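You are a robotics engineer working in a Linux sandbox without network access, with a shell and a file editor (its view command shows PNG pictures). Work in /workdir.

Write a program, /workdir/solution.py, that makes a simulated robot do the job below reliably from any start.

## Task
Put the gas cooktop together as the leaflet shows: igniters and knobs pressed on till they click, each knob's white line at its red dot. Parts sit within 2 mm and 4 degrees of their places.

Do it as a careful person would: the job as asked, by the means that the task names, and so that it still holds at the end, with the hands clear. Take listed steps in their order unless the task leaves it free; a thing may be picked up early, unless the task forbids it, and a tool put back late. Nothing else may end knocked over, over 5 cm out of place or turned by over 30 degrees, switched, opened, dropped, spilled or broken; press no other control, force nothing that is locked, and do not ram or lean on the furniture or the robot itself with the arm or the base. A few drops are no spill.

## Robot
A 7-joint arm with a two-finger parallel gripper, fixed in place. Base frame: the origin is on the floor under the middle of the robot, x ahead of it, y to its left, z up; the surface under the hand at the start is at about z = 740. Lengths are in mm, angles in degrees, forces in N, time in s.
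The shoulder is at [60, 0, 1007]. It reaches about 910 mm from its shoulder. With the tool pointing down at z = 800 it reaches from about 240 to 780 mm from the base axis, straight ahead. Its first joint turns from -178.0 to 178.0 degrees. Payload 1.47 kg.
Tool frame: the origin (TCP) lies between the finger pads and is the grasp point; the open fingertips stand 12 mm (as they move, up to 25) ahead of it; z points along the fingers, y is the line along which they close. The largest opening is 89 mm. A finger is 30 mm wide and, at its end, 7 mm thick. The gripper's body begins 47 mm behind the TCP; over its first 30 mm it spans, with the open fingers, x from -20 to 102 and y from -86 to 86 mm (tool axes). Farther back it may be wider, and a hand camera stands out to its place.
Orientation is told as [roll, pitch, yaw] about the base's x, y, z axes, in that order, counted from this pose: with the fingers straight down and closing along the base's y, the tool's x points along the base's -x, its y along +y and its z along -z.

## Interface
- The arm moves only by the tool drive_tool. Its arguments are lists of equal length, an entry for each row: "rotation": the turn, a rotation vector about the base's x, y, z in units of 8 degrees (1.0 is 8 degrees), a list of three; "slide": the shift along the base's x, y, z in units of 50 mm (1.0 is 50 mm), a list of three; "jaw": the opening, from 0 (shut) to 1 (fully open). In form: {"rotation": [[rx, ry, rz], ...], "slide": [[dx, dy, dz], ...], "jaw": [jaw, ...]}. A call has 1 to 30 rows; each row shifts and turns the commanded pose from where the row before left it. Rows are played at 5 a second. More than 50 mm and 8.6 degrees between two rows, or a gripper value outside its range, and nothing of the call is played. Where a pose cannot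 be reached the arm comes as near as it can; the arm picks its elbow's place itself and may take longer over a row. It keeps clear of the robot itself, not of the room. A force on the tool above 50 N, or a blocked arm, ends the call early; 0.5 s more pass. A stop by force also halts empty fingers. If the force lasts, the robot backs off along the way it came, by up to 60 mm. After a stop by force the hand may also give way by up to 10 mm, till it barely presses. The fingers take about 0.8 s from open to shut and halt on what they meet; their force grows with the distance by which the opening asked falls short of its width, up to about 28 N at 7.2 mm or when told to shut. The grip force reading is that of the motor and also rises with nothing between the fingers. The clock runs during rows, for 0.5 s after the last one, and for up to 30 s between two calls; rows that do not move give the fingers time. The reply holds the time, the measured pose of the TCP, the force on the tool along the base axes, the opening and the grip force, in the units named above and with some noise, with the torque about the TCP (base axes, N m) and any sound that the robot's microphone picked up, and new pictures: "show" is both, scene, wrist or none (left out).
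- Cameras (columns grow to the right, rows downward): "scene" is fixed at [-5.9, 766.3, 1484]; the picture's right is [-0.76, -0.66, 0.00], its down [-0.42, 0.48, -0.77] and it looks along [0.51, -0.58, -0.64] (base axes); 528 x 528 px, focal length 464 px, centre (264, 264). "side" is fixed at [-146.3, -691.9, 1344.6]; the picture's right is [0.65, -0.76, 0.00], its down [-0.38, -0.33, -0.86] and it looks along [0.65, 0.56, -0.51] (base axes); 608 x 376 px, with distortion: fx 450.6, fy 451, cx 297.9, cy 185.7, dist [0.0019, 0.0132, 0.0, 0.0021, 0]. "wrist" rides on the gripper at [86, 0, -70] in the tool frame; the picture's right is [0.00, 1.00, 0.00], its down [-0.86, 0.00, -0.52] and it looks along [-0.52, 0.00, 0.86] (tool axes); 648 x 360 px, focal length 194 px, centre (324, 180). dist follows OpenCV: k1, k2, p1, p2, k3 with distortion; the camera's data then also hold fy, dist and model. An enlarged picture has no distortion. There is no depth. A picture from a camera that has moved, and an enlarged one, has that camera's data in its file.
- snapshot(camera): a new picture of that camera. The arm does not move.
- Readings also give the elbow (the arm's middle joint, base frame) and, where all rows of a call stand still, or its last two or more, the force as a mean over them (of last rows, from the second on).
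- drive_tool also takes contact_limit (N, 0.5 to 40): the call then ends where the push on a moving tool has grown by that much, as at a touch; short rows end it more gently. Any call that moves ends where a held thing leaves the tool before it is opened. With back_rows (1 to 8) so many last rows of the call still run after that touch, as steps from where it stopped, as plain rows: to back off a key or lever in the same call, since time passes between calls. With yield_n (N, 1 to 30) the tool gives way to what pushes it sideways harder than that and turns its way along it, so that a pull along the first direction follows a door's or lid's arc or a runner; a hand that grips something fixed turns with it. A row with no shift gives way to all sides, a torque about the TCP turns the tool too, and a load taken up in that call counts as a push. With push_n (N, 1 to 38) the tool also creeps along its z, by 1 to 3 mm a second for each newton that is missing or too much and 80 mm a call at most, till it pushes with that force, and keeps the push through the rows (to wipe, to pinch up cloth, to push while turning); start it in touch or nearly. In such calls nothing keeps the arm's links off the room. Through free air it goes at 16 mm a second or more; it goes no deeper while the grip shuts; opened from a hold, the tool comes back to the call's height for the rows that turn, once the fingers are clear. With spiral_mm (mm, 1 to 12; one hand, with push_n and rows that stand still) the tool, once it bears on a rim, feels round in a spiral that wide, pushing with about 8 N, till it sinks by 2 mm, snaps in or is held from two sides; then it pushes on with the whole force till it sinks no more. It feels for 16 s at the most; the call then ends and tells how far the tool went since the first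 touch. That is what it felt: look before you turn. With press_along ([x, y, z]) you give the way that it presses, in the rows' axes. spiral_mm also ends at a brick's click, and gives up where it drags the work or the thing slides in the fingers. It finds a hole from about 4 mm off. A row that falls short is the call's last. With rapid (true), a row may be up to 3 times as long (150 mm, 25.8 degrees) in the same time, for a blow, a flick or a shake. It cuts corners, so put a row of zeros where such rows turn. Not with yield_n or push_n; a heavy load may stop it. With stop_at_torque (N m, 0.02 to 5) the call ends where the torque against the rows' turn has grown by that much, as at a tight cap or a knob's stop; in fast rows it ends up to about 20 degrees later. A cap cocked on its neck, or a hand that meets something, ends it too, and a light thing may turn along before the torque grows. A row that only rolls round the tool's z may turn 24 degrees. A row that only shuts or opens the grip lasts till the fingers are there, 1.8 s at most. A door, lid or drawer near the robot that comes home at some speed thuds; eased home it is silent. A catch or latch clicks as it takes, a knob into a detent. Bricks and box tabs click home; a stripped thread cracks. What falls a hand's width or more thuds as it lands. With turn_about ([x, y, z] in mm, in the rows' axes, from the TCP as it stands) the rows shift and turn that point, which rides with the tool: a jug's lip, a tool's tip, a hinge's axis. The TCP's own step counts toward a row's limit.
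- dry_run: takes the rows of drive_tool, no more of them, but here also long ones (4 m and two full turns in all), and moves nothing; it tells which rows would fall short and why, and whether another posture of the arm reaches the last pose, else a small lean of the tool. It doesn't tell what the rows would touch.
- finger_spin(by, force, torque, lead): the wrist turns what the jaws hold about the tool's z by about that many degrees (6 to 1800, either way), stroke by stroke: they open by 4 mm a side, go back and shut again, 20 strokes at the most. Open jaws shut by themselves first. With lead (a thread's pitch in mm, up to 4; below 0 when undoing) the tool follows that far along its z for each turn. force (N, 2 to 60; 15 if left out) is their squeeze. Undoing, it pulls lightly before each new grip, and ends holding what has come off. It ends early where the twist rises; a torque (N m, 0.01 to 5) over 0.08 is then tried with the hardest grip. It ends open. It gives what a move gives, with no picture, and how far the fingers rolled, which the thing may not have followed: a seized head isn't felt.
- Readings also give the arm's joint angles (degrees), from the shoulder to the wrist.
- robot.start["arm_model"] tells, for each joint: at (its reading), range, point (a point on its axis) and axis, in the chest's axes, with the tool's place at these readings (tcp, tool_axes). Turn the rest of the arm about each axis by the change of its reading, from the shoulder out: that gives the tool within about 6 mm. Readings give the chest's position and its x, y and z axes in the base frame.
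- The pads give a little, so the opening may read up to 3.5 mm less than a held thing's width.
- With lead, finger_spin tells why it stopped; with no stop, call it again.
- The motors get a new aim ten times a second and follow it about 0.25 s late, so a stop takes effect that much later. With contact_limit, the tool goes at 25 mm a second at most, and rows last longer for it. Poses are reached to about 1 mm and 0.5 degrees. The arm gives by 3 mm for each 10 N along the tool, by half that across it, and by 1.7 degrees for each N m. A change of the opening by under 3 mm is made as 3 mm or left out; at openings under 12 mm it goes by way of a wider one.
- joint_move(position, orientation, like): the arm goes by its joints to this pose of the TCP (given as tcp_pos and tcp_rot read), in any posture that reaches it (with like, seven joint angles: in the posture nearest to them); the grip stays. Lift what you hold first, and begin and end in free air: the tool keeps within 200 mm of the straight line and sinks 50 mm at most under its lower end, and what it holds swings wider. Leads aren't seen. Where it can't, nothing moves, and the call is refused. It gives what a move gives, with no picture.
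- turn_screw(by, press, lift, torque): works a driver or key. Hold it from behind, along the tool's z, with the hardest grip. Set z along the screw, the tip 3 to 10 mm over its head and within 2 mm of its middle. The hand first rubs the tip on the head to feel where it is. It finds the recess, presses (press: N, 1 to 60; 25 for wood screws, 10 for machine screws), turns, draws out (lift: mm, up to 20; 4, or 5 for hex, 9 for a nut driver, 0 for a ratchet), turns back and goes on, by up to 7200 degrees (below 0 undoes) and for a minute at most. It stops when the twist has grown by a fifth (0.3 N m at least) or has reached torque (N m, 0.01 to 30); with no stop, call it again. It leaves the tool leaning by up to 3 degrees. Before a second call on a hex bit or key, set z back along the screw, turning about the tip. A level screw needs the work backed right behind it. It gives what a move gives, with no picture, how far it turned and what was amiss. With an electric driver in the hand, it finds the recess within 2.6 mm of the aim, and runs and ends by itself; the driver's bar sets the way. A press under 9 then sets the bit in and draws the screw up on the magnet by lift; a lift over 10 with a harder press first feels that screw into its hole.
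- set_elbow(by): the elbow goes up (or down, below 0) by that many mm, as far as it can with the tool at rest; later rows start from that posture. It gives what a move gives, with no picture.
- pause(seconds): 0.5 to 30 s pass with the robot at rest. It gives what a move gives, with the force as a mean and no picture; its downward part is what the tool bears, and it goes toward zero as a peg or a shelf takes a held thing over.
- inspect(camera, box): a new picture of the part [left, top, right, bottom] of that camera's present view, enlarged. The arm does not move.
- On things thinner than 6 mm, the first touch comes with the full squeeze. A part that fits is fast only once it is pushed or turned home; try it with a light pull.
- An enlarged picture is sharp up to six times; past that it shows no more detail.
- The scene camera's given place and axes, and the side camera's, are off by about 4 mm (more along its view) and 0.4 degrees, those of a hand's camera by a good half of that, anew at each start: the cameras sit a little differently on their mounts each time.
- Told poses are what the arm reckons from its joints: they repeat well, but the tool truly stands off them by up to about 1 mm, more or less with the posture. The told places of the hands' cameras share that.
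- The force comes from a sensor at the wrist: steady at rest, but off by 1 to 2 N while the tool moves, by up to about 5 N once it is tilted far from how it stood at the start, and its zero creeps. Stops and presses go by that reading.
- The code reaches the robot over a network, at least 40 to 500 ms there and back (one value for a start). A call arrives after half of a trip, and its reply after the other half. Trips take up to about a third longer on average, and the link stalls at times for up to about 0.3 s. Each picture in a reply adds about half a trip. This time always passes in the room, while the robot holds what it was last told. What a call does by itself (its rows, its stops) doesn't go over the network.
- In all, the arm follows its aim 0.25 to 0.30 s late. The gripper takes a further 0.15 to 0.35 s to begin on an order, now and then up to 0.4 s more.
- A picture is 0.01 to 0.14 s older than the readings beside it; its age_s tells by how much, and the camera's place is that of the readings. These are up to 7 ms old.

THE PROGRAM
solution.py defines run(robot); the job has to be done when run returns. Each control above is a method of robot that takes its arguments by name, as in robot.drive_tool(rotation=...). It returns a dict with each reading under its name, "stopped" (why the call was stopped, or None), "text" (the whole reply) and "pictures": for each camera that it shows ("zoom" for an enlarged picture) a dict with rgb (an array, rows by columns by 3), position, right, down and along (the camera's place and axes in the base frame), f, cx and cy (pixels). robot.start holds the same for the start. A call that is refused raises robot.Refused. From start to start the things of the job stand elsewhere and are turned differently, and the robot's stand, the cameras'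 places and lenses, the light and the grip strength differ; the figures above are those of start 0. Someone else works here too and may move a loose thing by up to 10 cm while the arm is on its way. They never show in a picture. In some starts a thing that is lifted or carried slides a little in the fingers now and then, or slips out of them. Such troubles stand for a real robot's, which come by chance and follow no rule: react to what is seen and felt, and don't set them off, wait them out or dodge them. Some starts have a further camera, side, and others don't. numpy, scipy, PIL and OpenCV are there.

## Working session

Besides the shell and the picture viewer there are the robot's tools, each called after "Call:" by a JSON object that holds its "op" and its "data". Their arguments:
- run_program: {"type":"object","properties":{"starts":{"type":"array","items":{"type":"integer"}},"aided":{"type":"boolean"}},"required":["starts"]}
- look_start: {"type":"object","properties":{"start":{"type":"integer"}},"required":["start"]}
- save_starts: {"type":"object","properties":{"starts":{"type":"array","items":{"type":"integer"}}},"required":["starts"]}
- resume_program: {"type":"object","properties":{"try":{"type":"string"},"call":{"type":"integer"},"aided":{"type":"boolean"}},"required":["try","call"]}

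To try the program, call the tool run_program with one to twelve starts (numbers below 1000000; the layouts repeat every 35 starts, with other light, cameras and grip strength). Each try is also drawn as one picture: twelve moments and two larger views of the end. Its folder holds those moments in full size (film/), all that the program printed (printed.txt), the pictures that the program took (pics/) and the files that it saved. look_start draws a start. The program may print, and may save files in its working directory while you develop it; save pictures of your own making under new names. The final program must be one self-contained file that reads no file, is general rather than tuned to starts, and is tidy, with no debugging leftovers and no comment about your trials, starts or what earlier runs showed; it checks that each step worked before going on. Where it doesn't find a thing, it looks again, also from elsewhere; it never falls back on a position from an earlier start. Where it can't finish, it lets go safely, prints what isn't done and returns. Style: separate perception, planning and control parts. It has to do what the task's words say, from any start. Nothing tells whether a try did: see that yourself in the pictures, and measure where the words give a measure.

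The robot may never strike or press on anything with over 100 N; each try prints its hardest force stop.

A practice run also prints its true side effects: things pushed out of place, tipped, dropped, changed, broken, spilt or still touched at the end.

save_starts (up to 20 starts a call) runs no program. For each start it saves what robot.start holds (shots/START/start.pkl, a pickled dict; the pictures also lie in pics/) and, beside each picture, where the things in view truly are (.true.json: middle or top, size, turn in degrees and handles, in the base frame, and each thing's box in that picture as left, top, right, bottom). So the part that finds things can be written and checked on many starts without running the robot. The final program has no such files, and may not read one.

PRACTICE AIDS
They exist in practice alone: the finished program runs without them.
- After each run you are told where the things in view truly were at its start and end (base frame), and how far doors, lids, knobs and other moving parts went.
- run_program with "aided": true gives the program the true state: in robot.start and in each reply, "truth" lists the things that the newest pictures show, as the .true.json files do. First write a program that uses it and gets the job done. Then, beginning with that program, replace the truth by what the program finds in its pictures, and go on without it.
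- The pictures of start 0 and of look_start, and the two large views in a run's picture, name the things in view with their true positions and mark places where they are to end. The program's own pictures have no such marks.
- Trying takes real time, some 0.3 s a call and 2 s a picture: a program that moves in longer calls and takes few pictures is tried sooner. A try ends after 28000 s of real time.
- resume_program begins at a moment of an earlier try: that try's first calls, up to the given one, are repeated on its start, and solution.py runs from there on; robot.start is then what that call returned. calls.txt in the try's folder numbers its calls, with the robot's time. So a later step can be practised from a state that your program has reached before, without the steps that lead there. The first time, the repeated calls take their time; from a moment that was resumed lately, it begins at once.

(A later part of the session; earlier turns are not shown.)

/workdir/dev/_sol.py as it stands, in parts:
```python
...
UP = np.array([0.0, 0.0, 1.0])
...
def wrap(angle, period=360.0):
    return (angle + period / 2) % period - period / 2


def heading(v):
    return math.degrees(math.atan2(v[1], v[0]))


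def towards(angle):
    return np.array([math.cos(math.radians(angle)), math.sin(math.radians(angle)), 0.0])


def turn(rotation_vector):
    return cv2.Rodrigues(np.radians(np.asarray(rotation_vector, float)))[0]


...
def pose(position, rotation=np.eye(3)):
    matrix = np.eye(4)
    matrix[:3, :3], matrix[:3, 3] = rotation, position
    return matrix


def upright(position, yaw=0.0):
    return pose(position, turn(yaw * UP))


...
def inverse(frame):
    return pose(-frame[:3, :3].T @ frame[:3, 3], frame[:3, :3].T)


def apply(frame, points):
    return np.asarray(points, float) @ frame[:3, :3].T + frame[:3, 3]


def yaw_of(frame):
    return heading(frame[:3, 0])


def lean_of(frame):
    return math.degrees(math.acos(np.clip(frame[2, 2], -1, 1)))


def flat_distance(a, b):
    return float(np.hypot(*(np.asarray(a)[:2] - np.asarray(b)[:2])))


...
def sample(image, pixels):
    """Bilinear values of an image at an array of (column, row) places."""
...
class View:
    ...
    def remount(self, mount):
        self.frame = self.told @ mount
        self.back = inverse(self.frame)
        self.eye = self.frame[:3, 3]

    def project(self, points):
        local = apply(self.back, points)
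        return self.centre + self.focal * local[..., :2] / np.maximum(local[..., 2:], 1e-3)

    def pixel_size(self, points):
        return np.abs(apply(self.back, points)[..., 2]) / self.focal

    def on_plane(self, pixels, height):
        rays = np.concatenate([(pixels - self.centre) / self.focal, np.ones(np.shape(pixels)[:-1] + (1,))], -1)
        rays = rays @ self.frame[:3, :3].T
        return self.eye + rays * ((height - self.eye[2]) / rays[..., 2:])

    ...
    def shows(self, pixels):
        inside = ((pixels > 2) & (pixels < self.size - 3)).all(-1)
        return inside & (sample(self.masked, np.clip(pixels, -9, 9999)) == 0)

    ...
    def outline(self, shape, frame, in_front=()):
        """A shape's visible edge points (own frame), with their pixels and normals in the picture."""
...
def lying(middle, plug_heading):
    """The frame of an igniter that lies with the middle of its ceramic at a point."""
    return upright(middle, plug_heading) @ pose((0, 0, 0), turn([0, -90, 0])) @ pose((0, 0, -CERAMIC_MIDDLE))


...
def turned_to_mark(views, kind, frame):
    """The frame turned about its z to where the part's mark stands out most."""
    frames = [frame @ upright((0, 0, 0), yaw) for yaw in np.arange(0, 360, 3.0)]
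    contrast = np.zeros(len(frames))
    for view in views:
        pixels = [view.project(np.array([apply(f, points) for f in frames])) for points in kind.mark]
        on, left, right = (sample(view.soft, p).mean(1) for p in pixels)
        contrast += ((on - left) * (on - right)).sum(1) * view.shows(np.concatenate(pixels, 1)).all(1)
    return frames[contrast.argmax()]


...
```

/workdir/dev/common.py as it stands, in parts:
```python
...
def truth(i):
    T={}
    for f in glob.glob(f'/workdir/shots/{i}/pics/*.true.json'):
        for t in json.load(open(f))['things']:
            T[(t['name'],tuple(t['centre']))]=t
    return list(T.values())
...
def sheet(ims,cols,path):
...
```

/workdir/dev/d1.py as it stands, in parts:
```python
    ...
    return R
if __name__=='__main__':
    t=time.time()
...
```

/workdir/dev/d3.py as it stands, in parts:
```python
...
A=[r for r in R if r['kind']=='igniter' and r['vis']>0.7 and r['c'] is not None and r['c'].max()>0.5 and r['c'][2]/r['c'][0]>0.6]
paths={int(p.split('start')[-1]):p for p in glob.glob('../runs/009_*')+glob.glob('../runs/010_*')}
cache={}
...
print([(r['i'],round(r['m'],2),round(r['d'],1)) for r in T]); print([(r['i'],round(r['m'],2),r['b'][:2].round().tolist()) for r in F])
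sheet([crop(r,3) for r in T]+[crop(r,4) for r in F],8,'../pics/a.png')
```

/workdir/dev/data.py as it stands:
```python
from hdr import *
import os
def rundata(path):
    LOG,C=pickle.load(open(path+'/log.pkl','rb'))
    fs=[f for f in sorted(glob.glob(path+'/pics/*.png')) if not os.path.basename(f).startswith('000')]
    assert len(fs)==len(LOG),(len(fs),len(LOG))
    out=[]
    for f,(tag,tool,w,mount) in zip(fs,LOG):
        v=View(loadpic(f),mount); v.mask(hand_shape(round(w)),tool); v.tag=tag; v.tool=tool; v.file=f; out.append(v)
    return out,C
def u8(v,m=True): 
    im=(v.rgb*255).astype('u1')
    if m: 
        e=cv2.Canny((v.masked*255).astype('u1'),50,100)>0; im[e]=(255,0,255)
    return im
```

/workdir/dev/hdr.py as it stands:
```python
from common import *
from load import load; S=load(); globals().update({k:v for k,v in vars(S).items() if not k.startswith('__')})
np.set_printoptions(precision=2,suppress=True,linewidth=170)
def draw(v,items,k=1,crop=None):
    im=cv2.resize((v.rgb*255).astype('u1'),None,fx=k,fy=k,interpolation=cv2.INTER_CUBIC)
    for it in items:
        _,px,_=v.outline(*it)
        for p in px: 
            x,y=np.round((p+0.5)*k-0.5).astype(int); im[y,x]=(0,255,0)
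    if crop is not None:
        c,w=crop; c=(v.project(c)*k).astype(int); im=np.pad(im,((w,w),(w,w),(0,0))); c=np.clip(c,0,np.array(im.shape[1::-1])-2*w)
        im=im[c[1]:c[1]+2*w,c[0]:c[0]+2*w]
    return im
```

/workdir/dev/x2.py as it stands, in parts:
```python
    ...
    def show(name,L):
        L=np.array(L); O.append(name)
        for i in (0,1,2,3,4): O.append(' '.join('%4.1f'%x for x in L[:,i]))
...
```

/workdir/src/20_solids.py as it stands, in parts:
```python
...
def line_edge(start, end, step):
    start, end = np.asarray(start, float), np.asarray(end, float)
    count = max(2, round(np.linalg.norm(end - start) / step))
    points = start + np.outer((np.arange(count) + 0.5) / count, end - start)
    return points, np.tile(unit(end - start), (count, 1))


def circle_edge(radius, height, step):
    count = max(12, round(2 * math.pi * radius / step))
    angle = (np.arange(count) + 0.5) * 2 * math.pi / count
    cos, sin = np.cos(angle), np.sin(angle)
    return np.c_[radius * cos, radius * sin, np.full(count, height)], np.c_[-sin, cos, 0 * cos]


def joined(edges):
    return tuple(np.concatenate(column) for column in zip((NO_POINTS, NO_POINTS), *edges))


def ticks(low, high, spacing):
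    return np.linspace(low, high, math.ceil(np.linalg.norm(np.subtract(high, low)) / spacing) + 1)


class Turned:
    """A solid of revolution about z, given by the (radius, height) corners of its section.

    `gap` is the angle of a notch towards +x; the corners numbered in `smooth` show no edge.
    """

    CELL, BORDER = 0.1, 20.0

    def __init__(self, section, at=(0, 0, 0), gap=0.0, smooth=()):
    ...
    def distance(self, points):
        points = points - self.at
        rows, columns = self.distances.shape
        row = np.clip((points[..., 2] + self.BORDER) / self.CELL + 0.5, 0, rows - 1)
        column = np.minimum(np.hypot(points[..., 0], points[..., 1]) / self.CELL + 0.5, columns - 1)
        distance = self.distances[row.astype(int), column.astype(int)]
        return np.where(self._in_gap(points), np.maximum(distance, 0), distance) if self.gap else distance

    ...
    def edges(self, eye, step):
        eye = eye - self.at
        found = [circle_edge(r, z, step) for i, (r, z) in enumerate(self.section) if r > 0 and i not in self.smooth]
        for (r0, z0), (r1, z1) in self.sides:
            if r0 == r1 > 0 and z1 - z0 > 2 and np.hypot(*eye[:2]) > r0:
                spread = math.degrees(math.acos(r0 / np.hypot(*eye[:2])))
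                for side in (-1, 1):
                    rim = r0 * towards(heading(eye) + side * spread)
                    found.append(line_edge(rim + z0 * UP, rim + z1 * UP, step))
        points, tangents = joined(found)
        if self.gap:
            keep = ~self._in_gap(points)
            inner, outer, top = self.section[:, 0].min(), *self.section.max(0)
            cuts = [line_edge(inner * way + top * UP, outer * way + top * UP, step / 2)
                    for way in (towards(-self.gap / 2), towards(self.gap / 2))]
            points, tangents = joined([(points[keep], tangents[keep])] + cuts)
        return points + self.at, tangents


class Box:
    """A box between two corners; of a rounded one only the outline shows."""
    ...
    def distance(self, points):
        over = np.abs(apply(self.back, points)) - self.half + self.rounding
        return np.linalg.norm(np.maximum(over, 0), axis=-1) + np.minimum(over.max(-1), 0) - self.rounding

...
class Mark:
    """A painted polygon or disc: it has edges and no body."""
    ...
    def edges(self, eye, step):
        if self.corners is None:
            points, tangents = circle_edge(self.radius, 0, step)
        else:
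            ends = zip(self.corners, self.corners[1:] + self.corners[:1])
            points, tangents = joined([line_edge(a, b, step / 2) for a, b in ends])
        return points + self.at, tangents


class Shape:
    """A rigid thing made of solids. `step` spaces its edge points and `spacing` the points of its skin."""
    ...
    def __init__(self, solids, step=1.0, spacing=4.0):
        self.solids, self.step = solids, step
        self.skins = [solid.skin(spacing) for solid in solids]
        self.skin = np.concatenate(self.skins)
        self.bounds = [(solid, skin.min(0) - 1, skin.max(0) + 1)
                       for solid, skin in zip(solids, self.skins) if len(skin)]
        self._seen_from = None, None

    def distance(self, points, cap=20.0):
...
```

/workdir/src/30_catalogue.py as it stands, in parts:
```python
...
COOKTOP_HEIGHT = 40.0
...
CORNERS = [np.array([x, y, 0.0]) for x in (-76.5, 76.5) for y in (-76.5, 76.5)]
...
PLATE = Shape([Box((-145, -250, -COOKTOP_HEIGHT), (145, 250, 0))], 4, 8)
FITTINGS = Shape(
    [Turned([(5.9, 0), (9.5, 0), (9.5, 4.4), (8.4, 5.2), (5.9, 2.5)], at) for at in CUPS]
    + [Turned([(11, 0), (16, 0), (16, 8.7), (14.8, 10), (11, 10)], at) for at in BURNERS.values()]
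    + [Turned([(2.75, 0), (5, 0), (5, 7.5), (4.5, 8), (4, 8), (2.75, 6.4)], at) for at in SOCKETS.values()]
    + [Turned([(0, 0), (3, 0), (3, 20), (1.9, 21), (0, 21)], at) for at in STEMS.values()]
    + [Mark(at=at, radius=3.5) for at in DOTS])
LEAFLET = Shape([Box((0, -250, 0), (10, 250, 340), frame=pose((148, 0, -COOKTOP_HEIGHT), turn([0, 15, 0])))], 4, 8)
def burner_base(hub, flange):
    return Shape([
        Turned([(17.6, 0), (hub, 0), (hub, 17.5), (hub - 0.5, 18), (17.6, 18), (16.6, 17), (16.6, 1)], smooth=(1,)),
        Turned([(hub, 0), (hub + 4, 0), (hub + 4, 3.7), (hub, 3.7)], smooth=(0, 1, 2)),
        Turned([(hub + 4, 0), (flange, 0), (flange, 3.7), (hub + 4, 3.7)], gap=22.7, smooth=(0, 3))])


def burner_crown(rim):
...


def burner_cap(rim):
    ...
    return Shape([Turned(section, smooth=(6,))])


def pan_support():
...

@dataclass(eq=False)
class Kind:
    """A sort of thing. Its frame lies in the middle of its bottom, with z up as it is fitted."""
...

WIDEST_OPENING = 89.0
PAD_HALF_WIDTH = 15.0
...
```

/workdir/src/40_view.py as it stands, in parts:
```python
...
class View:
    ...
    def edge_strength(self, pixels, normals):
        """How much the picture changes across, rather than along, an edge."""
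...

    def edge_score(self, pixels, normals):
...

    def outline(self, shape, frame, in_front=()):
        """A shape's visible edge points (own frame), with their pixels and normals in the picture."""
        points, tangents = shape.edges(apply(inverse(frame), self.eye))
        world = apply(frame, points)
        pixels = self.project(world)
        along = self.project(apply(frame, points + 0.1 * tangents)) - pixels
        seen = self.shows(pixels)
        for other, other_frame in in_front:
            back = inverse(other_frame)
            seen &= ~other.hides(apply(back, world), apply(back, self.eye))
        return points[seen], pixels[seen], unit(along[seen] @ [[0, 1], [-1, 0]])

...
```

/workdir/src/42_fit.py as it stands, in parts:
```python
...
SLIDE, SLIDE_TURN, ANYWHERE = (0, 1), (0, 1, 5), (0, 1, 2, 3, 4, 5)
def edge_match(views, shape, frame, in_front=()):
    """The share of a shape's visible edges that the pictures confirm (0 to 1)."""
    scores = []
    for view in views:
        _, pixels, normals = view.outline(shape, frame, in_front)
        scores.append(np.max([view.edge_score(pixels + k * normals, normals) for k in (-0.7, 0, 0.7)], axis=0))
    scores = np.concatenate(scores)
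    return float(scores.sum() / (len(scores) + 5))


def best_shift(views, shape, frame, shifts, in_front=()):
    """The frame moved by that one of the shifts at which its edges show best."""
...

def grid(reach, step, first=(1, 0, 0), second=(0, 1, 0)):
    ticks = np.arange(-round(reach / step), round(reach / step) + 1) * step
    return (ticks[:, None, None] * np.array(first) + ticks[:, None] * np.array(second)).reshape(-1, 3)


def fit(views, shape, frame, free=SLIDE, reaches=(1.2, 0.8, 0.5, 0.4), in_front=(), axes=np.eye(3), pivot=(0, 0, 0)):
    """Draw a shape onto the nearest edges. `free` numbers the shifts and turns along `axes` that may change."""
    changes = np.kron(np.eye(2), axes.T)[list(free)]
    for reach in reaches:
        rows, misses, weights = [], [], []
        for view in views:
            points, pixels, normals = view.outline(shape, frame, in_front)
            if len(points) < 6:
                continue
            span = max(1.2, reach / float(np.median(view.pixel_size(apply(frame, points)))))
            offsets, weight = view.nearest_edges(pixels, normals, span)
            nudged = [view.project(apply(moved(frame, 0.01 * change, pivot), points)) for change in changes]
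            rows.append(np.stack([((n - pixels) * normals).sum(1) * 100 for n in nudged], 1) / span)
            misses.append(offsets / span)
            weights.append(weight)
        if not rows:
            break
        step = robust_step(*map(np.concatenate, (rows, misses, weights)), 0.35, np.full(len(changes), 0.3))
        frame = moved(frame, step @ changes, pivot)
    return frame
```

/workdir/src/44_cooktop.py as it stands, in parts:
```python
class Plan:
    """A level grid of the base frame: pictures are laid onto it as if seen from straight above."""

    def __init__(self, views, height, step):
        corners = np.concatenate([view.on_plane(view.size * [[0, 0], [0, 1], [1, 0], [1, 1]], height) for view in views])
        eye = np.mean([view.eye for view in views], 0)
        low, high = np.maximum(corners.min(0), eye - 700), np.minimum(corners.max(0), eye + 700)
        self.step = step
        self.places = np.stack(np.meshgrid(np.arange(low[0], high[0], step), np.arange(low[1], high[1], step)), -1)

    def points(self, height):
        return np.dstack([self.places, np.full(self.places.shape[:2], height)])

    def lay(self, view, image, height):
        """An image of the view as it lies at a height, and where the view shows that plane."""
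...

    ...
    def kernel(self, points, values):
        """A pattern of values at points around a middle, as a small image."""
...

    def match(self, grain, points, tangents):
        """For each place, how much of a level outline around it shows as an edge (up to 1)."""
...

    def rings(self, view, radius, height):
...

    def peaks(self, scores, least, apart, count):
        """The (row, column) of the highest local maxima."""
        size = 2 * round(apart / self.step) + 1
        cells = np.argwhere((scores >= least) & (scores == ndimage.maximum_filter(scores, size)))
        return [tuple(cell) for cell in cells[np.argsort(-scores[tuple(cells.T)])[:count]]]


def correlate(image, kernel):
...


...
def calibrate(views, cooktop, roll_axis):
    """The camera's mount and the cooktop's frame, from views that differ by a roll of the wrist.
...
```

View /workdir/pics/a.png

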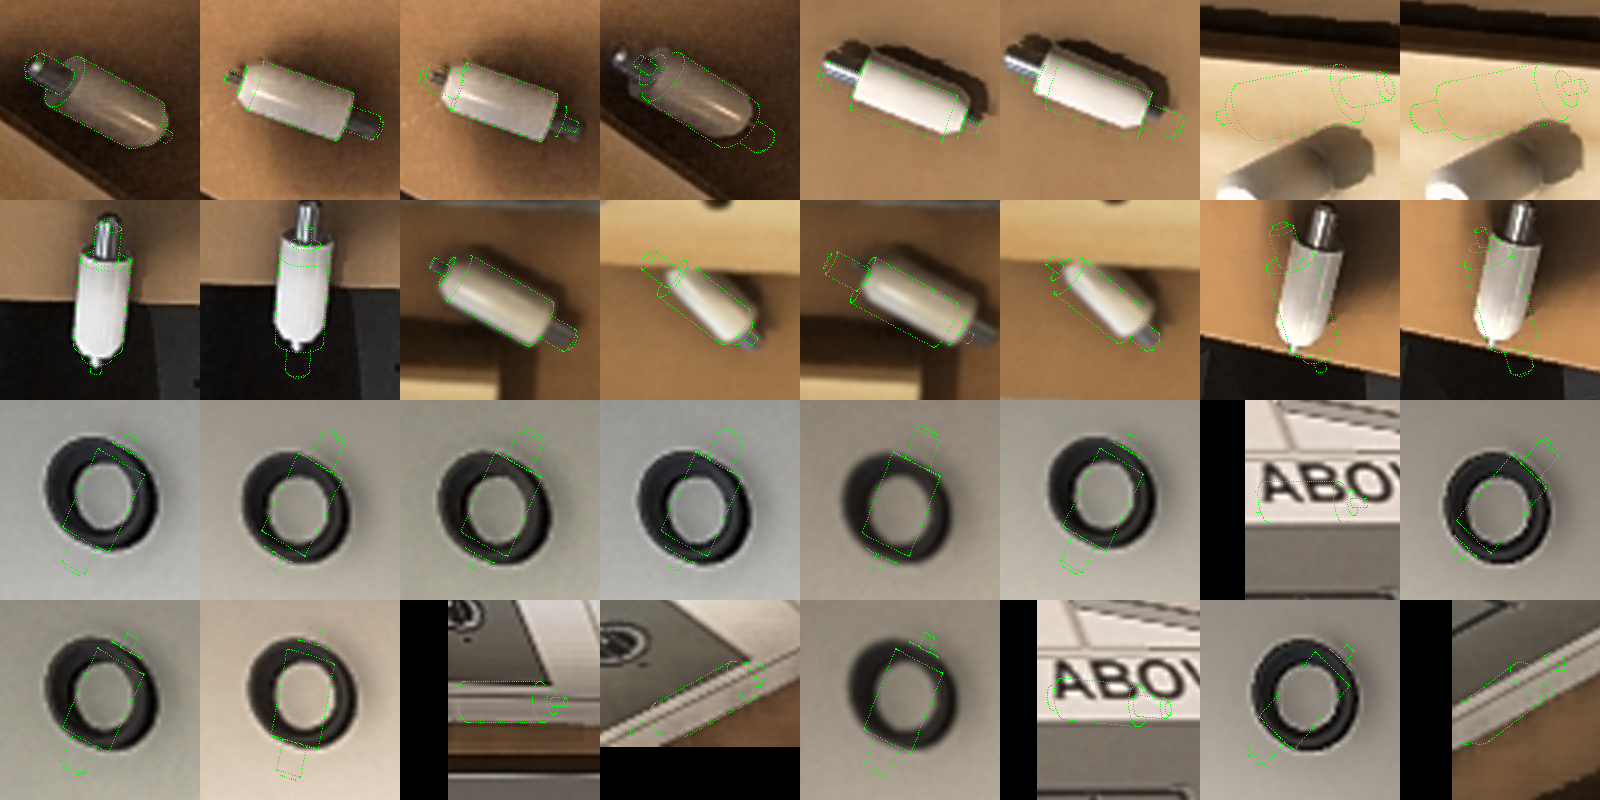

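```bash
cd /workdir && python - <<'EOF'
s=open('src/20_solids.py').read()
s=s.replace('''            if r0 == r1 > 0 and z1 - z0 > 2 and np.hypot(*eye[:2]) > r0:
                spread = math.degrees(math.acos(r0 / np.hypot(*eye[:2])))
                for side in (-1, 1):
                    rim = r0 * towards(heading(eye) + side * spread)
                    found.append(line_edge(rim + z0 * UP, rim + z1 * UP, step))
''','''            if r0 > 0 and z1 - z0 > max(2, abs(r1 - r0) * 1.2) and np.hypot(*eye[:2]) > r0:
                spread = math.degrees(math.acos(r0 / np.hypot(*eye[:2])))
                for way in (towards(heading(eye) - spread), towards(heading(eye) + spread)):
                    found.append(line_edge(r0 * way + z0 * UP, r1 * way + z1 * UP, step))
''')
s=s.replace('''        self._seen_from = None, None
''','''        self.middle = (self.skin.min(0) + self.skin.max(0)) / 2
        self.radius = np.linalg.norm(self.skin - self.middle, axis=1).max()
        self._seen_from = None, None
''')
open('src/20_solids.py','w').write(s)

s=open('src/30_catalogue.py').read()
i=s.index("@dataclass(eq=False)\nclass Kind"); j=s.index("WIDEST_OPENING =")
s=s[:i]+'''def annulus(inner, outer, height):
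    return joined([circle_edge(radius, height, 2) for radius in ticks(inner, outer, 3)])[0]


def notch_mark(hub, flange):
    return tuple(np.array([r * towards(a) + 3.7 * UP for r in ticks(hub + 10, flange - 2, 2) for a in angles])
                 for angles in ((-7, -3, 0, 3, 7), (-25, -22, -19, -16), (16, 19, 22, 25)))


@dataclass(eq=False)
class Kind:
    """A sort of thing. Its frame lies in the middle of its bottom, with z up as it is fitted."""

    name: str
    count: int
    shape: Shape
    colour: str
    face: np.ndarray        # points that show its colour from above
    rings: tuple = ()       # (radius, height) of the circles that show from above
    mark: tuple = ()        # points on the mark that tells its turn, and points on either side of that mark
    period: float = 0       # the turn after which it is the same again; zero if it is round
    width: float = 0        # between the fingers
    grip_level: float = 0   # height of the fingertips over its bottom
    seat: float = 0         # height of its bottom over the plate, once fitted
    entry: float = 0        # height of its bottom over the plate as it first meets its place
    clicks: bool = False


IGNITER = Kind(
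    "igniter", 2,
    Shape([Turned([(0, 0), (1.45, 0), (2.25, 0.8), (2.25, 7), (4.5, 7), (4.5, 23.9), (2.8, 26.3), (1, 26.3), (1, 29.3),
                   (0, 29.3)], smooth=(2, 5))], 0.5, 2),
    "white", ticks((0, 0, 10), (0, 0, 21), 1), width=9, grip_level=11, seat=1, entry=8, clicks=True)
CERAMIC_MIDDLE = 16.0
BASES = {size: Kind(f"{size} burner base", 1, burner_base(hub, flange), "metal", annulus(hub + 8, flange - 2, 3.7),
                    ((flange, 3), (hub, 18), (17.2, 18)), notch_mark(hub, flange), 360,
                    width=2 * hub, grip_level=6.5, seat=0, entry=30)
         for size, hub, flange in (("large", 29, 51), ("small", 23, 45))}
CROWNS = {size: Kind(f"{size} burner crown", 1, burner_crown(rim), "brass", annulus(15, rim - 5, 17),
                     ((rim, 17), (12.6, 17)), width=2 * rim, grip_level=7, seat=12, entry=24)
          for size, rim in (("large", 31.2), ("small", 25.2))}
CAPS = {size: Kind(f"{size} burner cap", 1, burner_cap(rim), "black", annulus(3, rim - 3, 13), ((rim, 10),),
                   width=2 * rim, grip_level=6, seat=23, entry=29)
        for size, rim in (("large", 31), ("small", 25))}
SEAL = Kind(
    "knob seal", 2, Shape([Turned([(4.8, 0), (12, 0), (13, 1), (13, 8), (12, 9), (4.8, 9), (3.6, 7.8), (3.6, 1.2)])], 0.6),
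    "red", annulus(6, 11, 9), ((12.6, 8), (4.2, 9)), width=26, grip_level=2, seat=0, entry=21)
COLLAR = Kind(
    "knob collar", 2, Shape([Turned([(13.7, 0), (26, 0), (26, 6.9), (23.5, 9.4), (13.7, 9.4)])]),
    "metal", annulus(15.5, 22, 9.4), ((26, 6), (13.7, 9.4)), width=52, grip_level=2, seat=0, entry=21)
KNOB = Kind(
    "burner knob", 2,
    Shape([Turned([(0, 0), (17.9, 0), (19, 1.1), (19, 12.9), (17.9, 14), (0, 14)]),
           Box((-18.1, -5.7, 8), (18.1, 5.7, 27), 2.4),
           Mark([(1.9, -1.3), (16.6, -1.3), (16.6, 1.3), (1.9, 1.3)], (0, 0, 27.1))], 0.8),
    "dark", annulus(8, 16, 14), ((18.7, 12), (18.7, 2)), tuple(ticks((3.5, y, 27), (15, y, 27), 1) for y in (0, -3, 3)),
    360, width=11.4, grip_level=15.5, seat=10, entry=21, clicks=True)
SQUARE = np.concatenate([ticks(CORNERS[a], CORNERS[b], 1.5) for a, b in ((0, 1), (1, 3), (3, 2), (2, 0))])
SUPPORT = Kind("pan support", 2, pan_support(), "black", SQUARE + 28 * UP, period=90,
               width=6, grip_level=41, seat=0, entry=12)
HOLES = [np.array([x, 0, 18.5]) for x in (-22.6, 22.6)]
HOLDER = Kind("igniter holder", 1,
              Shape([Box((-45.3, -15.8, 0), (45.3, 15.8, 18.5))] + [Mark(at=at, radius=2.6) for at in HOLES], 1.5),
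              "wood", grid(10, 2, (4, 0, 0)) + 18.5 * UP, period=180)
KINDS = [SUPPORT, *BASES.values(), *CROWNS.values(), *CAPS.values(), COLLAR, KNOB, SEAL, HOLDER, IGNITER]

'''+s[j:]
open('src/30_catalogue.py','w').write(s)
s=open('src/20_solids.py').read()
s=s.replace('''            ends = zip(self.corners, self.corners[1:] + self.corners[:1])
            points, tangents = joined([line_edge(a, b, step / 2) for a, b in ends])''','''            ends = zip(self.corners, self.corners[1:] + self.corners[:1])
            points, tangents = joined([line_edge((*a, 0), (*b, 0), step / 2) for a, b in ends])''')
f=open('src/42_fit.py').read()
i=f.index('def grid('); j=f.index('def fit(')
g=f[i:j]; f=f[:i]+f[j:]
g=g.replace('ticks = ','marks = ').replace('ticks[','marks[')
s=s.replace('class Turned:',g+'class Turned:')
open('src/20_solids.py','w').write(s); open('src/42_fit.py','w').write(f)

s=open('src/44_cooktop.py').read()
s=s.replace('''    def __init__(self, views, height, step):''','''    def __init__(self, views, height, step, allowed=None):''')
s=s.replace('''step)), -1)

    def points''','''step)), -1)
        self.allowed = True if allowed is None else allowed(self.points(height))

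    def points''')
s=s.replace('''        size = 2 * round(apart / self.step) + 1
''','''        size = 2 * round(apart / self.step) + 1
        scores = scores * self.allowed
''')
open('src/44_cooktop.py','w').write(s)
EOF
cat > src/46_parts.py <<'EOF'
@dataclass(eq=False)
class Thing:
    kind: Kind
    frame: np.ndarray
    match: float = 1.0

    @property
    def body(self):
        return self.kind.shape, self.frame

    @property
    def middle(self):
        return apply(self.frame, self.kind.shape.middle)

    @property
    def evidence(self):
        """The length of its edges that was confirmed, less that which was not."""
        shape = self.kind.shape
        return len(shape.edges(shape.middle + [100, 50, 400])[0]) * shape.step * (self.match - 0.45)

    def overlaps(self, other):
        if np.linalg.norm(self.middle - other.middle) > self.kind.shape.radius + other.kind.shape.radius:
            return False
        small, large = sorted((self, other), key=lambda thing: thing.kind.shape.radius)
        if large.kind.rings and abs(small.middle[2] - large.middle[2]) < 15:
            if flat_distance(small.middle, large.middle) < large.kind.rings[0][0]:
                return True
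        skin = apply(inverse(large.frame) @ small.frame, small.kind.shape.skin)
        return (large.kind.shape.distance(skin, 2.0) < -0.5).mean() > 0.12


def lying(middle, plug_heading):
    """The frame of an igniter that lies with the middle of its ceramic at a point."""
    return upright(middle, plug_heading) @ pose((0, 0, 0), turn([0, -90, 0])) @ pose((0, 0, -CERAMIC_MIDDLE))


def is_lying(frame):
    return 60 < lean_of(frame) < 120


def colour_fit(views, kind, frame):
    """1 where a thing shows its colour, 0 where it shows another, and in between where glare hides it."""
    colours = np.concatenate([view.colours(apply(frame, kind.face)) for view in views])
    if len(colours) < len(kind.face) / 4:
        return 0.0
    red, green, blue = np.median(colours, 0) + 0.02
    light, green, blue = max(red, green, blue), green / red, blue / red
    if light > 0.98 and blue > 0.5:
        return {"white": 1.0, "wood": 1.0, "metal": 0.92, "brass": 0.85}.get(kind.colour, 0.0)
    return float({"black": light < 0.5 and blue > 0.62,
                  "dark": light < 0.8 and blue > 0.62,
                  "metal": light > 0.2 and blue > 0.56 and green < 1.2,
                  "white": light > 0.25 and blue > 0.5 and green < 1.2,
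                  "brass": blue < 0.52 and green > 0.56,
                  "wood": blue < 0.85 and 0.68 < green < 1,
                  "red": green < 0.58}[kind.colour])


def share_seen(view, shape, frame, in_front=()):
    edges = shape.edges(apply(inverse(frame), view.eye))[0]
    return len(view.outline(shape, frame, in_front)[0]) / max(1, len(edges))


def turned_to_mark(views, kind, frame):
    """The frame turned about its z to where the part's mark stands out most."""
    frames = [frame @ upright((0, 0, 0), yaw) for yaw in np.arange(0, 360, 3.0)]
    contrast = np.zeros(len(frames))
    for view in views:
        pixels = [view.project(np.array([apply(f, points) for f in frames])) for points in kind.mark]
        on, left, right = (sample(view.soft, p).mean(1) for p in pixels)
        contrast += ((on - left) * (on - right)).sum(1) * view.shows(np.concatenate(pixels, 1)).all(1)
    return frames[contrast.argmax()]


def best_turned(plan, score_at, yaws, least, apart, count):
    """The places and yaws at which a pattern scores best."""
    scores = np.array([score_at(turn(yaw * UP)) for yaw in yaws])
    return [(plan.places[cell], yaws[scores[(slice(None), *cell)].argmax()])
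            for cell in plan.peaks(scores.max(0), least, apart, count)]


def round_guesses(plan, view, kind, floor):
    scores = np.mean([plan.rings(view, radius, floor + height) for radius, height in kind.rings], 0)
    return [pose([*plan.places[cell], floor]) for cell in plan.peaks(scores, 0.3, 8, kind.count + 5)]


def support_guesses(plan, view, kind, floor):
    image, shown = plan.lay(view, view.soft.max(2), floor + 26)
    around = cv2.morphologyEx(image, cv2.MORPH_CLOSE, np.ones((2 * round(8 / plan.step) + 1,) * 2))
    bars = shown * np.clip(4 * (1 - image / (around + 1e-3)), 0, 1)
    found = best_turned(plan, lambda rotation: correlate(bars, plan.kernel(SQUARE @ rotation.T, 1.0).real),
                        np.arange(0, 90, 2.5), 0.4, 30, 3)
    return [upright([*place, floor], yaw) for place, yaw in found]


def holder_guesses(plan, view, kind, floor):
    grain = plan.grain(view, floor + 18.5)
    points, tangents = kind.shape.edges(1000 * UP)
    found = best_turned(plan, lambda rotation: plan.match(grain, points @ rotation.T, tangents @ rotation.T),
                        np.arange(0, 180, 4.0), 0.35, 20, 3)
    return [upright([*place, floor], yaw) for place, yaw in found]


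def igniter_guesses(plan, view, kind, floor):
    white, shown = plan.lay(view, view.soft.min(2), floor + 5)
    shown = ndimage.binary_erosion(shown, iterations=round(6 / plan.step))
    bands = [grid(7, plan.step, (1, 0, 0), (0, 0.3, 0)) + [0, y, 0] for y in (0, -8, 8)]

    def contrast(rotation):
        on, left, right = (correlate(white, plan.kernel(band @ rotation.T, 1.0).real) for band in bands)
        return (on - np.maximum(left, right)) * shown

    found = best_turned(plan, contrast, np.arange(0, 180, 15.0), 0.03, 8, 8)
    return [lying([*place, floor + 4.5], yaw) for place, yaw in found]


def guesses(view, kind, floor, allowed):
    """Rough frames at which a kind of thing may rest on a level floor."""
    pixel = float(view.pixel_size(view.on_plane(view.size / 2, floor)))
    plan = Plan([view], floor, max(pixel, 1.5 if kind in (SUPPORT, HOLDER) else 0.8), allowed)
    guess = {SUPPORT: support_guesses, HOLDER: holder_guesses, IGNITER: igniter_guesses}.get(kind, round_guesses)
    return guess(plan, view, kind, floor)


def fit_lying_igniter(views, frame, in_front=()):
    middle, plug_heading = apply(frame, (0, 0, CERAMIC_MIDDLE)), heading(-frame[:3, 2])
    tries = [best_shift(views, IGNITER.shape, lying(middle, plug_heading + flip + twist), grid(3.5, 0.5), in_front)
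             for flip in (0, 180) for twist in (0, -7, 7, -14, 14)]
    tries.sort(key=lambda f: -edge_match(views, IGNITER.shape, f, in_front))
    fits = [fit(views, IGNITER.shape, f, SLIDE_TURN, (0.8, 0.5, 0.4), in_front, pivot=(0, 0, CERAMIC_MIDDLE))
            for f in tries[:3]]
    return max(fits, key=lambda f: edge_match(views, IGNITER.shape, f, in_front))


def fit_resting(views, kind, frame, in_front=()):
    """A thing drawn onto the pictures from a rough frame, sliding and turning only as a thing at rest can."""
    if kind is IGNITER and is_lying(frame):
        frame = fit_lying_igniter(views, frame, in_front)
    else:
        if kind.mark:
            frame = turned_to_mark(views, kind, frame)
        frame = best_shift(views, kind.shape, frame, grid(3, 0.6), in_front)
        if kind.mark:
            frame = turned_to_mark(views, kind, frame)
        frame = fit(views, kind.shape, frame, SLIDE_TURN if kind.period else SLIDE, (2, 1.2, 0.8, 0.5), in_front)
    return Thing(kind, frame, edge_match(views, kind.shape, frame, in_front) * colour_fit(views, kind, frame))


class World:
    """What stands where: the cooktop, the parts that are fitted to it, and the loose things."""

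    LEAST_MATCH = {IGNITER: 0.55, KNOB: 0.6, HOLDER: 0.55}

    def __init__(self, cooktop):
        self.cooktop, self.bench = cooktop, cooktop[2, 3] - COOKTOP_HEIGHT
        self.leaflet = cooktop
        self.fitted, self.loose = [], []

    def move_cooktop(self, frame):
        for thing in self.fitted:
            thing.frame = frame @ inverse(self.cooktop) @ thing.frame
        self.cooktop = frame

    def bodies(self, without=None):
        fixed = [(PLATE, self.cooktop), (FITTINGS, self.cooktop), (LEAFLET, self.leaflet)]
        return fixed + [thing.body for thing in self.fitted + self.loose if thing is not without]

    def over_plate(self, points, border=0.0):
        local = np.abs(apply(inverse(self.cooktop), points))
        return (local[..., 0] < 145 + border) & (local[..., 1] < 250 + border)

    def bench_in_sight(self, view, points):
        """Where neither the cooktop nor the leaflet comes between the camera and the bench."""
        local = apply(inverse(self.leaflet), points)
        at_plate_height = view.on_plane(view.project(points + 8 * UP), self.cooktop[2, 3])
        behind_leaflet = (local[..., 0] > 140) & (np.abs(local[..., 1]) < 235)
        return ~(self.over_plate(points) | self.over_plate(at_plate_height, -5) | behind_leaflet)

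    def believable(self, thing):
        return thing.match >= self.LEAST_MATCH.get(thing.kind, 0.62)

    def missing(self, kind):
        return kind.count - sum(thing.kind is kind for thing in self.fitted)

    def sightings(self, view, kind, floor, allowed):
        plate = [(PLATE, self.cooktop)]
        frames = [frame for frame in guesses(view, kind, floor, allowed) if colour_fit([view], kind, frame)]
        things = [fit_resting([view], kind, frame, plate) for frame in frames]
        return [thing for thing in things if self.believable(thing) and share_seen(view, *thing.body, plate) > 0.55]

    def standing_igniters(self, view, holder):
        things = [Thing(IGNITER, holder.frame @ pose(hole - 7 * UP)) for hole in HOLES]
        found = [fit_resting([view], IGNITER, thing.frame, [holder.body]) for thing in things
                 if share_seen(view, *thing.body) > 0.8]
        return [thing for thing in found if self.believable(thing)]

    def update(self, views):
        """Bring the loose things in line with what the pictures show."""
        plate = [(PLATE, self.cooktop)]
        found = [thing for thing in self.loose if all(share_seen(view, *thing.body, plate) < 0.9 for view in views)]
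        for view in views:
            for kind in filter(self.missing, KINDS):
                found += self.sightings(view, kind, self.bench, functools.partial(self.bench_in_sight, view))
        holders = sorted((thing for thing in found if thing.kind is HOLDER), key=lambda thing: -thing.match)
        if not holders:
            holders = [thing for thing in self.loose if thing.kind is HOLDER]
        found = [thing for thing in found if thing.kind is not HOLDER] + holders[:1]
        if holders and self.missing(IGNITER):
            found += [thing for view in views for thing in self.standing_igniters(view, holders[0])]
        self.loose = []
        for thing in sorted(found, key=lambda thing: -thing.evidence):
            if not any(thing.overlaps(other) for other in self.loose):
                self.loose.append(thing)


EOF
cd dev && cat > d4.py <<'EOF'
from data import *
import time,sys
from multiprocessing import Pool
def report(W,T,near=None):
    out=[];used=set()
    for t in T:
        if near is not None and t is not near: continue
        c=[(flat_distance(th.middle,t['centre']),k) for k,th in enumerate(W.loose) if th.kind.name==t['name']]
        d,k=min(c+[(999,-1)])
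        if d>6: out.append(f"MISS {t['name']} {t['centre']} d={d:.0f}"); continue
        th=W.loose[k]
        if th.kind.mark and abs(wrap(yaw_of(th.frame)-t['yaw']-90))>4: out.append(f"YAW {t['name']} {wrap(yaw_of(th.frame)-t['yaw']-90):.0f}")
        if th.kind is IGNITER and is_lying(th.frame) and abs(wrap(heading(-th.frame[:3,2])-t['yaw']))>6: out.append(f"YAW igniter {wrap(heading(-th.frame[:3,2])-t['yaw']):.0f} z{t['centre'][2]}")
        if th.kind is IGNITER and is_lying(th.frame)!=(t['centre'][2]<750): out.append('POSE igniter')
    for th in W.loose:
        if th.kind is not HOLDER and min([flat_distance(th.middle,t['centre']) for t in T if t['name']==th.kind.name])>6: out.append(f"FALSE {th.kind.name} {th.match:.2f} {apply(inverse(W.cooktop),th.middle).round()}")
    h=[th for th in W.loose if th.kind is HOLDER]
    if near is None and (not h or abs(apply(inverse(W.cooktop),h[0].middle)[0]+200)>6): out.append('HOLDER')
    return out
def work(path):
    i=int(path.split('start')[-1]); V,C=rundata(path); T=truth(i)
    a=V[3]; roll=(inverse(a.told)@a.tool)[:3,2]
    for v in V[3:7]: v.remount(np.eye(4))
    C0=upright(C[:3,3],round(yaw_of(C)/45)*45)
    mount,C,rms=calibrate(V[3:7],C0,roll)
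    for v in V: v.remount(mount)
    W=World(C); t=time.time(); W.update(V[7:12]); out=[f'{i} yaw {yaw_of(C):.2f} rms {rms:.2f} t {time.time()-t:.0f} '+' | '.join(report(W,T))]
    base=list(W.loose)
    if len(sys.argv)>1:
      for vi,v in enumerate(V):
        if vi<12: continue
        tt=min((t for t in T if t['name']==v.tag),key=lambda t:np.linalg.norm(v.project(np.array(t['centre']))-v.size/2))
        W.loose=list(base); W.update([v]); r=report(W,T)
        if r: out.append(f'   {vi} {v.tag}: '+' | '.join(r))
    return '\n'.join(out)
if __name__=='__main__':
    with Pool(2) as p:
        for o in p.imap(work,sorted(glob.glob('../runs/009_*')+glob.glob('../runs/010_*'))): print(o)
EOF
export OMP_NUM_THREADS=1 OPENBLAS_NUM_THREADS=1; time python d4.py
```

```text
0 yaw 0.20 rms 0.12 t 14 MISS small burner crown [596.0, -382.0, 749.0] d=999
4 yaw 44.94 rms 0.13 t 25 FALSE igniter 0.61 [ 224. -568.  -36.]
10 yaw 0.03 rms 0.14 t 15 YAW large burner base 176 | MISS large burner crown [437.0, 397.0, 749.0] d=999 | MISS small burner base [587.0, -287.0, 749.0] d=999 | MISS small burner crown [573.0, -408.0, 749.0] d=999 | MISS igniter [370.0, 132.0, 765.0] d=535 | MISS igniter [370.0, 87.0, 765.0] d=560 | FALSE igniter 0.58 [250. 379. -36.]
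17 yaw -45.06 rms 0.24 t 25 YAW burner knob 6
19 yaw 45.18 rms 0.13 t 24 MISS large burner base [196.0, 606.0, 749.0] d=999 | MISS large burner crown [113.0, 689.0, 749.0] d=999 | MISS igniter [239.0, 284.0, 765.0] d=51 | FALSE small burner cap 0.67 [-290.  332.  -33.]
23 yaw 44.75 rms 0.17 t 25 YAW large burner base -125 | MISS large burner crown [-6.0, 544.0, 749.0] d=999 | YAW small burner base -99 | YAW igniter -92 z744.0 | YAW burner knob -7 | FALSE small burner cap 0.68 [-292.  331.  -33.]
26 yaw 0.14 rms 0.08 t 14 MISS igniter [370.0, 32.0, 765.0] d=79
32 yaw 45.05 rms 0.12 t 24 
5 yaw 45.04 rms 0.13 t 25 MISS large burner cap [-89.0, 579.0, 747.0] d=999 | MISS igniter [200.0, 323.0, 765.0] d=63 | FALSE knob collar 0.68 [-229.  429.  -35.] | FALSE igniter 0.58 [ 50. 360. -36.]
8 yaw 45.27 rms 0.16 t 24 YAW igniter 90 z744.0 | MISS igniter [271.0, 252.0, 765.0] d=69 | FALSE small burner cap 0.69 [-315. -222.  -33.] | FALSE igniter 0.59 [ 197. -307.  -36.] | FALSE igniter 0.59 [ 173. -468.  -36.] | FALSE igniter 0.56 [ 224. -328.  -36.]
real	2m0.290s
user	3m35.551s
sys	0m5.899s
```

```bash
cd /workdir/dev && cat > d5.py <<'EOF'
from d4 import *
def prep(i):
    path=(glob.glob(f'../runs/009_start{i}')+glob.glob(f'../runs/010_start{i}'))[0]; V,C=rundata(path)
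    a=V[3]; roll=(inverse(a.told)@a.tool)[:3,2]
    for v in V[3:7]: v.remount(np.eye(4))
    mount,C,rms=calibrate(V[3:7],upright(C[:3,3],round(yaw_of(C)/45)*45),roll)
    for v in V: v.remount(mount)
    return V,C
if __name__=='__main__':
  ims=[]
  for i,name,P in ((0,'small burner crown',(596,-382)),(10,'large burner base',(576,411)),(10,'large burner crown',(437,397)),(10,'small burner base',(587,-287)),(10,'igniter',(370,132)),(19,'large burner base',(196,606)),(19,'large burner crown',(113,689)),(19,'igniter',(239,284)),(23,'large burner base',(166,571)),(23,'large burner crown',(-6,544)),(23,'igniter',(229,209)),(23,'burner knob',(150,351)),(5,'large burner cap',(-89,579)),(8,'igniter',(242,192))):
    V,C=prep(i); k=[k for k in KINDS if k.name==name][0]; t=min(truth(i),key=lambda t:flat_distance(t['centre'],P)); z=C[2,3]-40
    f=upright([*P,z],t['yaw']+90)
    if k is IGNITER: f=pose([*P,z+11.5]) if t['centre'][2]>750 else lying([*P,z+4.5],t['yaw'])
    v=max(V[7:12],key=lambda v:share_seen(v,k.shape,f)-1e-4*np.linalg.norm(v.eye-f[:3,3])); th=fit_resting([v],k,f)
    print(i,name,'seen %.2f edge %.2f col %.2f'%(share_seen(v,k.shape,f),edge_match([v],k.shape,th.frame),colour_fit([v],k,th.frame)),np.median(v.colours(apply(f,k.face)),0),t['yaw'])
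    ims.append(draw(v,[th.body],2 if k.width>30 else 4,(th.middle,130)))
  sheet(ims,7,'../pics/a.png')
EOF
python d5.py
```

```text
0 small burner crown seen 0.56 edge 0.77 col 1.00 [0.42 0.27 0.09] -91.0
10 large burner base seen 0.51 edge 0.81 col 1.00 [0.78 0.76 0.75] -104.0
10 large burner crown seen 1.00 edge 0.94 col 0.00 [0.92 0.84 0.48] -5.0
10 small burner base seen 0.48 edge 0.97 col 1.00 [0.63 0.6  0.58] -67.0
10 igniter seen 1.00 edge 0.62 col 1.00 [0.66 0.58 0.49] -90.0
19 large burner base seen 0.43 edge 0.89 col 1.00 [0.71 0.66 0.59] 127.0
19 large burner crown seen 0.42 edge 0.92 col 1.00 [0.91 0.68 0.25] -138.0
19 igniter seen 1.00 edge 0.68 col 1.00 [0.98 0.96 0.9 ] -45.0
23 large burner base seen 0.92 edge 0.84 col 1.00 [0.53 0.47 0.42] -44.0
23 large burner crown seen 1.00 edge 0.97 col 0.00 [0.88 0.87 0.85] -180.0
23 igniter seen 1.00 edge 0.38 col 1.00 [0.8  0.75 0.68] 159.0
23 burner knob seen 1.00 edge 0.85 col 1.00 [0.58 0.55 0.51] 63.0
5 large burner cap seen 1.00 edge 0.83 col 1.00 [0.37 0.36 0.35] 13.0
8 igniter seen 1.00 edge 0.45 col 1.00 [0.96 0.94 0.92] -48.0
```

View /workdir/pics/a.png

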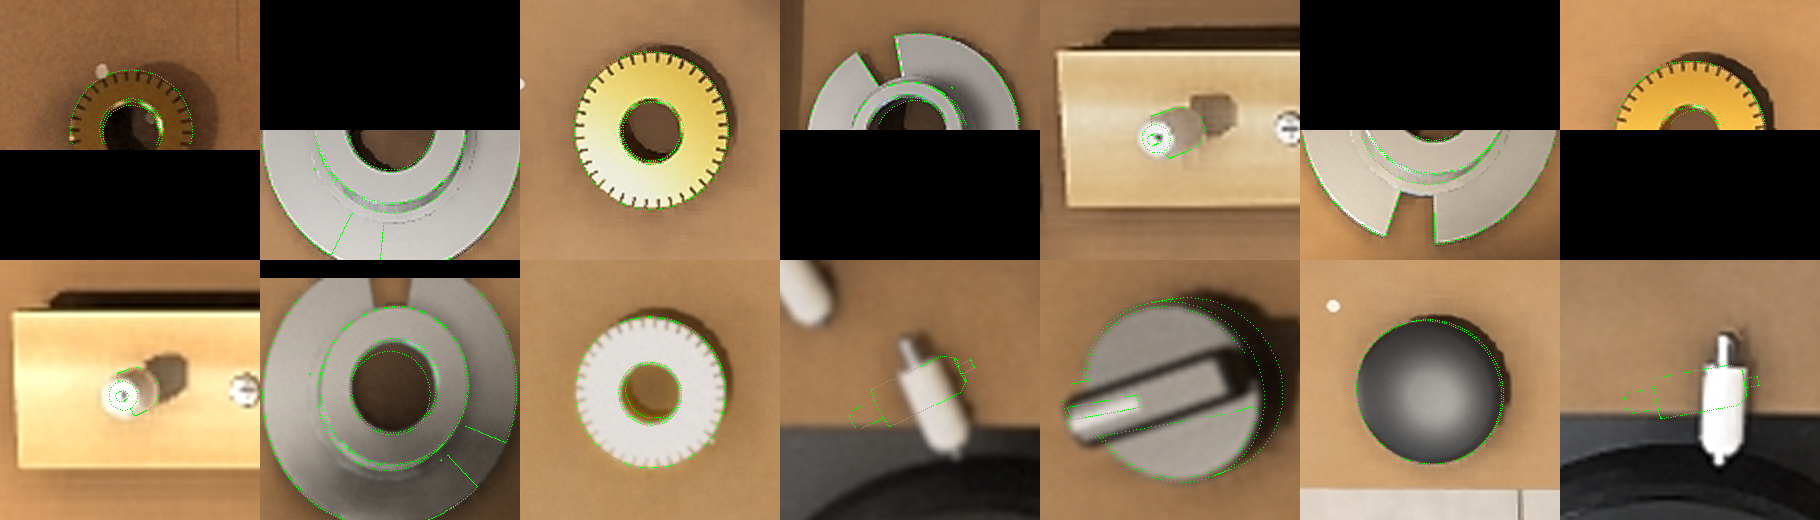

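```bash
cd /workdir && python - <<'EOF'
s=open('src/42_fit.py').read()
s=s.replace('''        scores.append(np.max([view.edge_score(pixels + k * normals, normals) for k in (-0.7, 0, 0.7)], axis=0))
''','''        scores.append(view.crispness(pixels, normals))
''')
open('src/42_fit.py','w').write(s)
s=open('src/40_view.py').read()
s=s.replace('''    def outline(self''','''    def crispness(self, pixels, normals):
        """Like edge_score, but a mere shading, which is as strong beside the edge, counts for nothing."""
        offsets = np.array([-3.5, -0.7, 0, 0.7, 3.5])
        strength = self.edge_strength(pixels[:, None] + offsets[:, None] * normals[:, None], normals[:, None])
        crest = np.maximum(strength[:, 1:4].max(1) - strength[:, [0, 4]].min(1), 0)
        return crest ** 2 / (crest ** 2 + (0.8 * self.EDGE_HALF) ** 2)

    def outline(self''')
open('src/40_view.py','w').write(s)
s=open('src/46_parts.py').read()
s=s.replace('''    if light > 0.98 and blue > 0.5:
        return {"white": 1.0, "wood": 1.0, "metal": 0.92, "brass": 0.85}.get(kind.colour, 0.0)''','''    if light > 0.8 and blue > 0.5:
        return {"white": 1.0, "wood": 1.0, "metal": 0.95, "brass": 0.9, "dark": 0.9}.get(kind.colour, 0.0)''')
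s=s.replace('''        if large.kind.rings and''','''        if large.kind is HOLDER and small.kind is IGNITER and not is_lying(small.frame):
            return False
        if large.kind.rings and''')
s=s.replace('''        return [thing for thing in things if self.believable(thing) and share_seen(view, *thing.body, plate) > 0.55]''','''        seen = [share_seen(view, *thing.body, plate) for thing in things]
        return [Thing(kind, thing.frame, thing.match * min(1, share + 0.2))
                for thing, share in zip(things, seen) if self.believable(thing) and share > 0.4]''')
open('src/46_parts.py','w').write(s)
s=open('dev/d4.py').read()
s=s.replace("abs(wrap(heading(-th.frame[:3,2])-t['yaw']))>6","abs(wrap(heading(-th.frame[:3,2])-t['yaw']))>6 and abs(wrap(heading(-th.frame[:3,2])-t['yaw']+90,180))>6")
s=s.replace("    base=list(W.loose)","    base=list(W.loose); out[0]+='  low: '+' '.join(f'{th.kind.name[-6:]}:{th.match:.2f}' for th in sorted(W.loose,key=lambda t:t.match)[:5])")
open('dev/d4.py','w').write(s)
EOF
cd dev; export OMP_NUM_THREADS=1 OPENBLAS_NUM_THREADS=1; time python d4.py
```

```text
0 yaw 0.20 rms 0.12 t 15 MISS small burner crown [596.0, -382.0, 749.0] d=999  low: gniter:0.80 gniter:0.80 r knob:0.81 r base:0.83 collar:0.84
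4 yaw 44.94 rms 0.13 t 28 FALSE igniter 0.64 [ 224. -568.  -36.]  low: gniter:0.64 collar:0.75  crown:0.76  crown:0.77 gniter:0.78
10 yaw 0.03 rms 0.14 t 17 YAW large burner base 176 | MISS small burner base [587.0, -287.0, 749.0] d=999 | MISS small burner crown [573.0, -408.0, 749.0] d=999 | FALSE igniter 0.56 [281. 382. -36.]  low: gniter:0.56 r base:0.60 gniter:0.65 gniter:0.73 collar:0.82
17 yaw -45.06 rms 0.24 t 32 YAW burner knob 6  low: collar:0.73 r knob:0.73  crown:0.74 upport:0.75 er cap:0.78
19 yaw 45.18 rms 0.13 t 32 YAW large burner base 137 | FALSE small burner cap 0.66 [-290.  332.  -33.]  low: r base:0.52  crown:0.56 er cap:0.66 gniter:0.69 r knob:0.79
23 yaw 44.75 rms 0.17 t 30 YAW large burner base -125 | YAW small burner base -99 | YAW burner knob -7 | FALSE small burner cap 0.64 [-292.  331.  -33.]  low: er cap:0.64  crown:0.70 collar:0.74 collar:0.75 r knob:0.77
26 yaw 0.14 rms 0.08 t 17 MISS igniter [370.0, 32.0, 765.0] d=79  low: r knob:0.79  crown:0.80 collar:0.82 collar:0.82 gniter:0.84
32 yaw 45.05 rms 0.12 t 31   low: gniter:0.79  crown:0.81 collar:0.81 collar:0.81 gniter:0.83
5 yaw 45.04 rms 0.13 t 35 FALSE igniter 0.59 [ 50. 360. -36.]  low: gniter:0.59 er cap:0.62 gniter:0.69 collar:0.81 gniter:0.82
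8 yaw 45.27 rms 0.16 t 36 FALSE small burner cap 0.56 [-315. -222.  -33.] | FALSE igniter 0.60 [ 173. -468.  -36.] | FALSE igniter 0.59 [ 197. -307.  -36.] | FALSE igniter 0.56 [ 224. -328.  -36.]  low: er cap:0.56 gniter:0.56 gniter:0.59 gniter:0.60  crown:0.68
real	2m35.700s
user	4m16.344s
sys	0m7.731s
```

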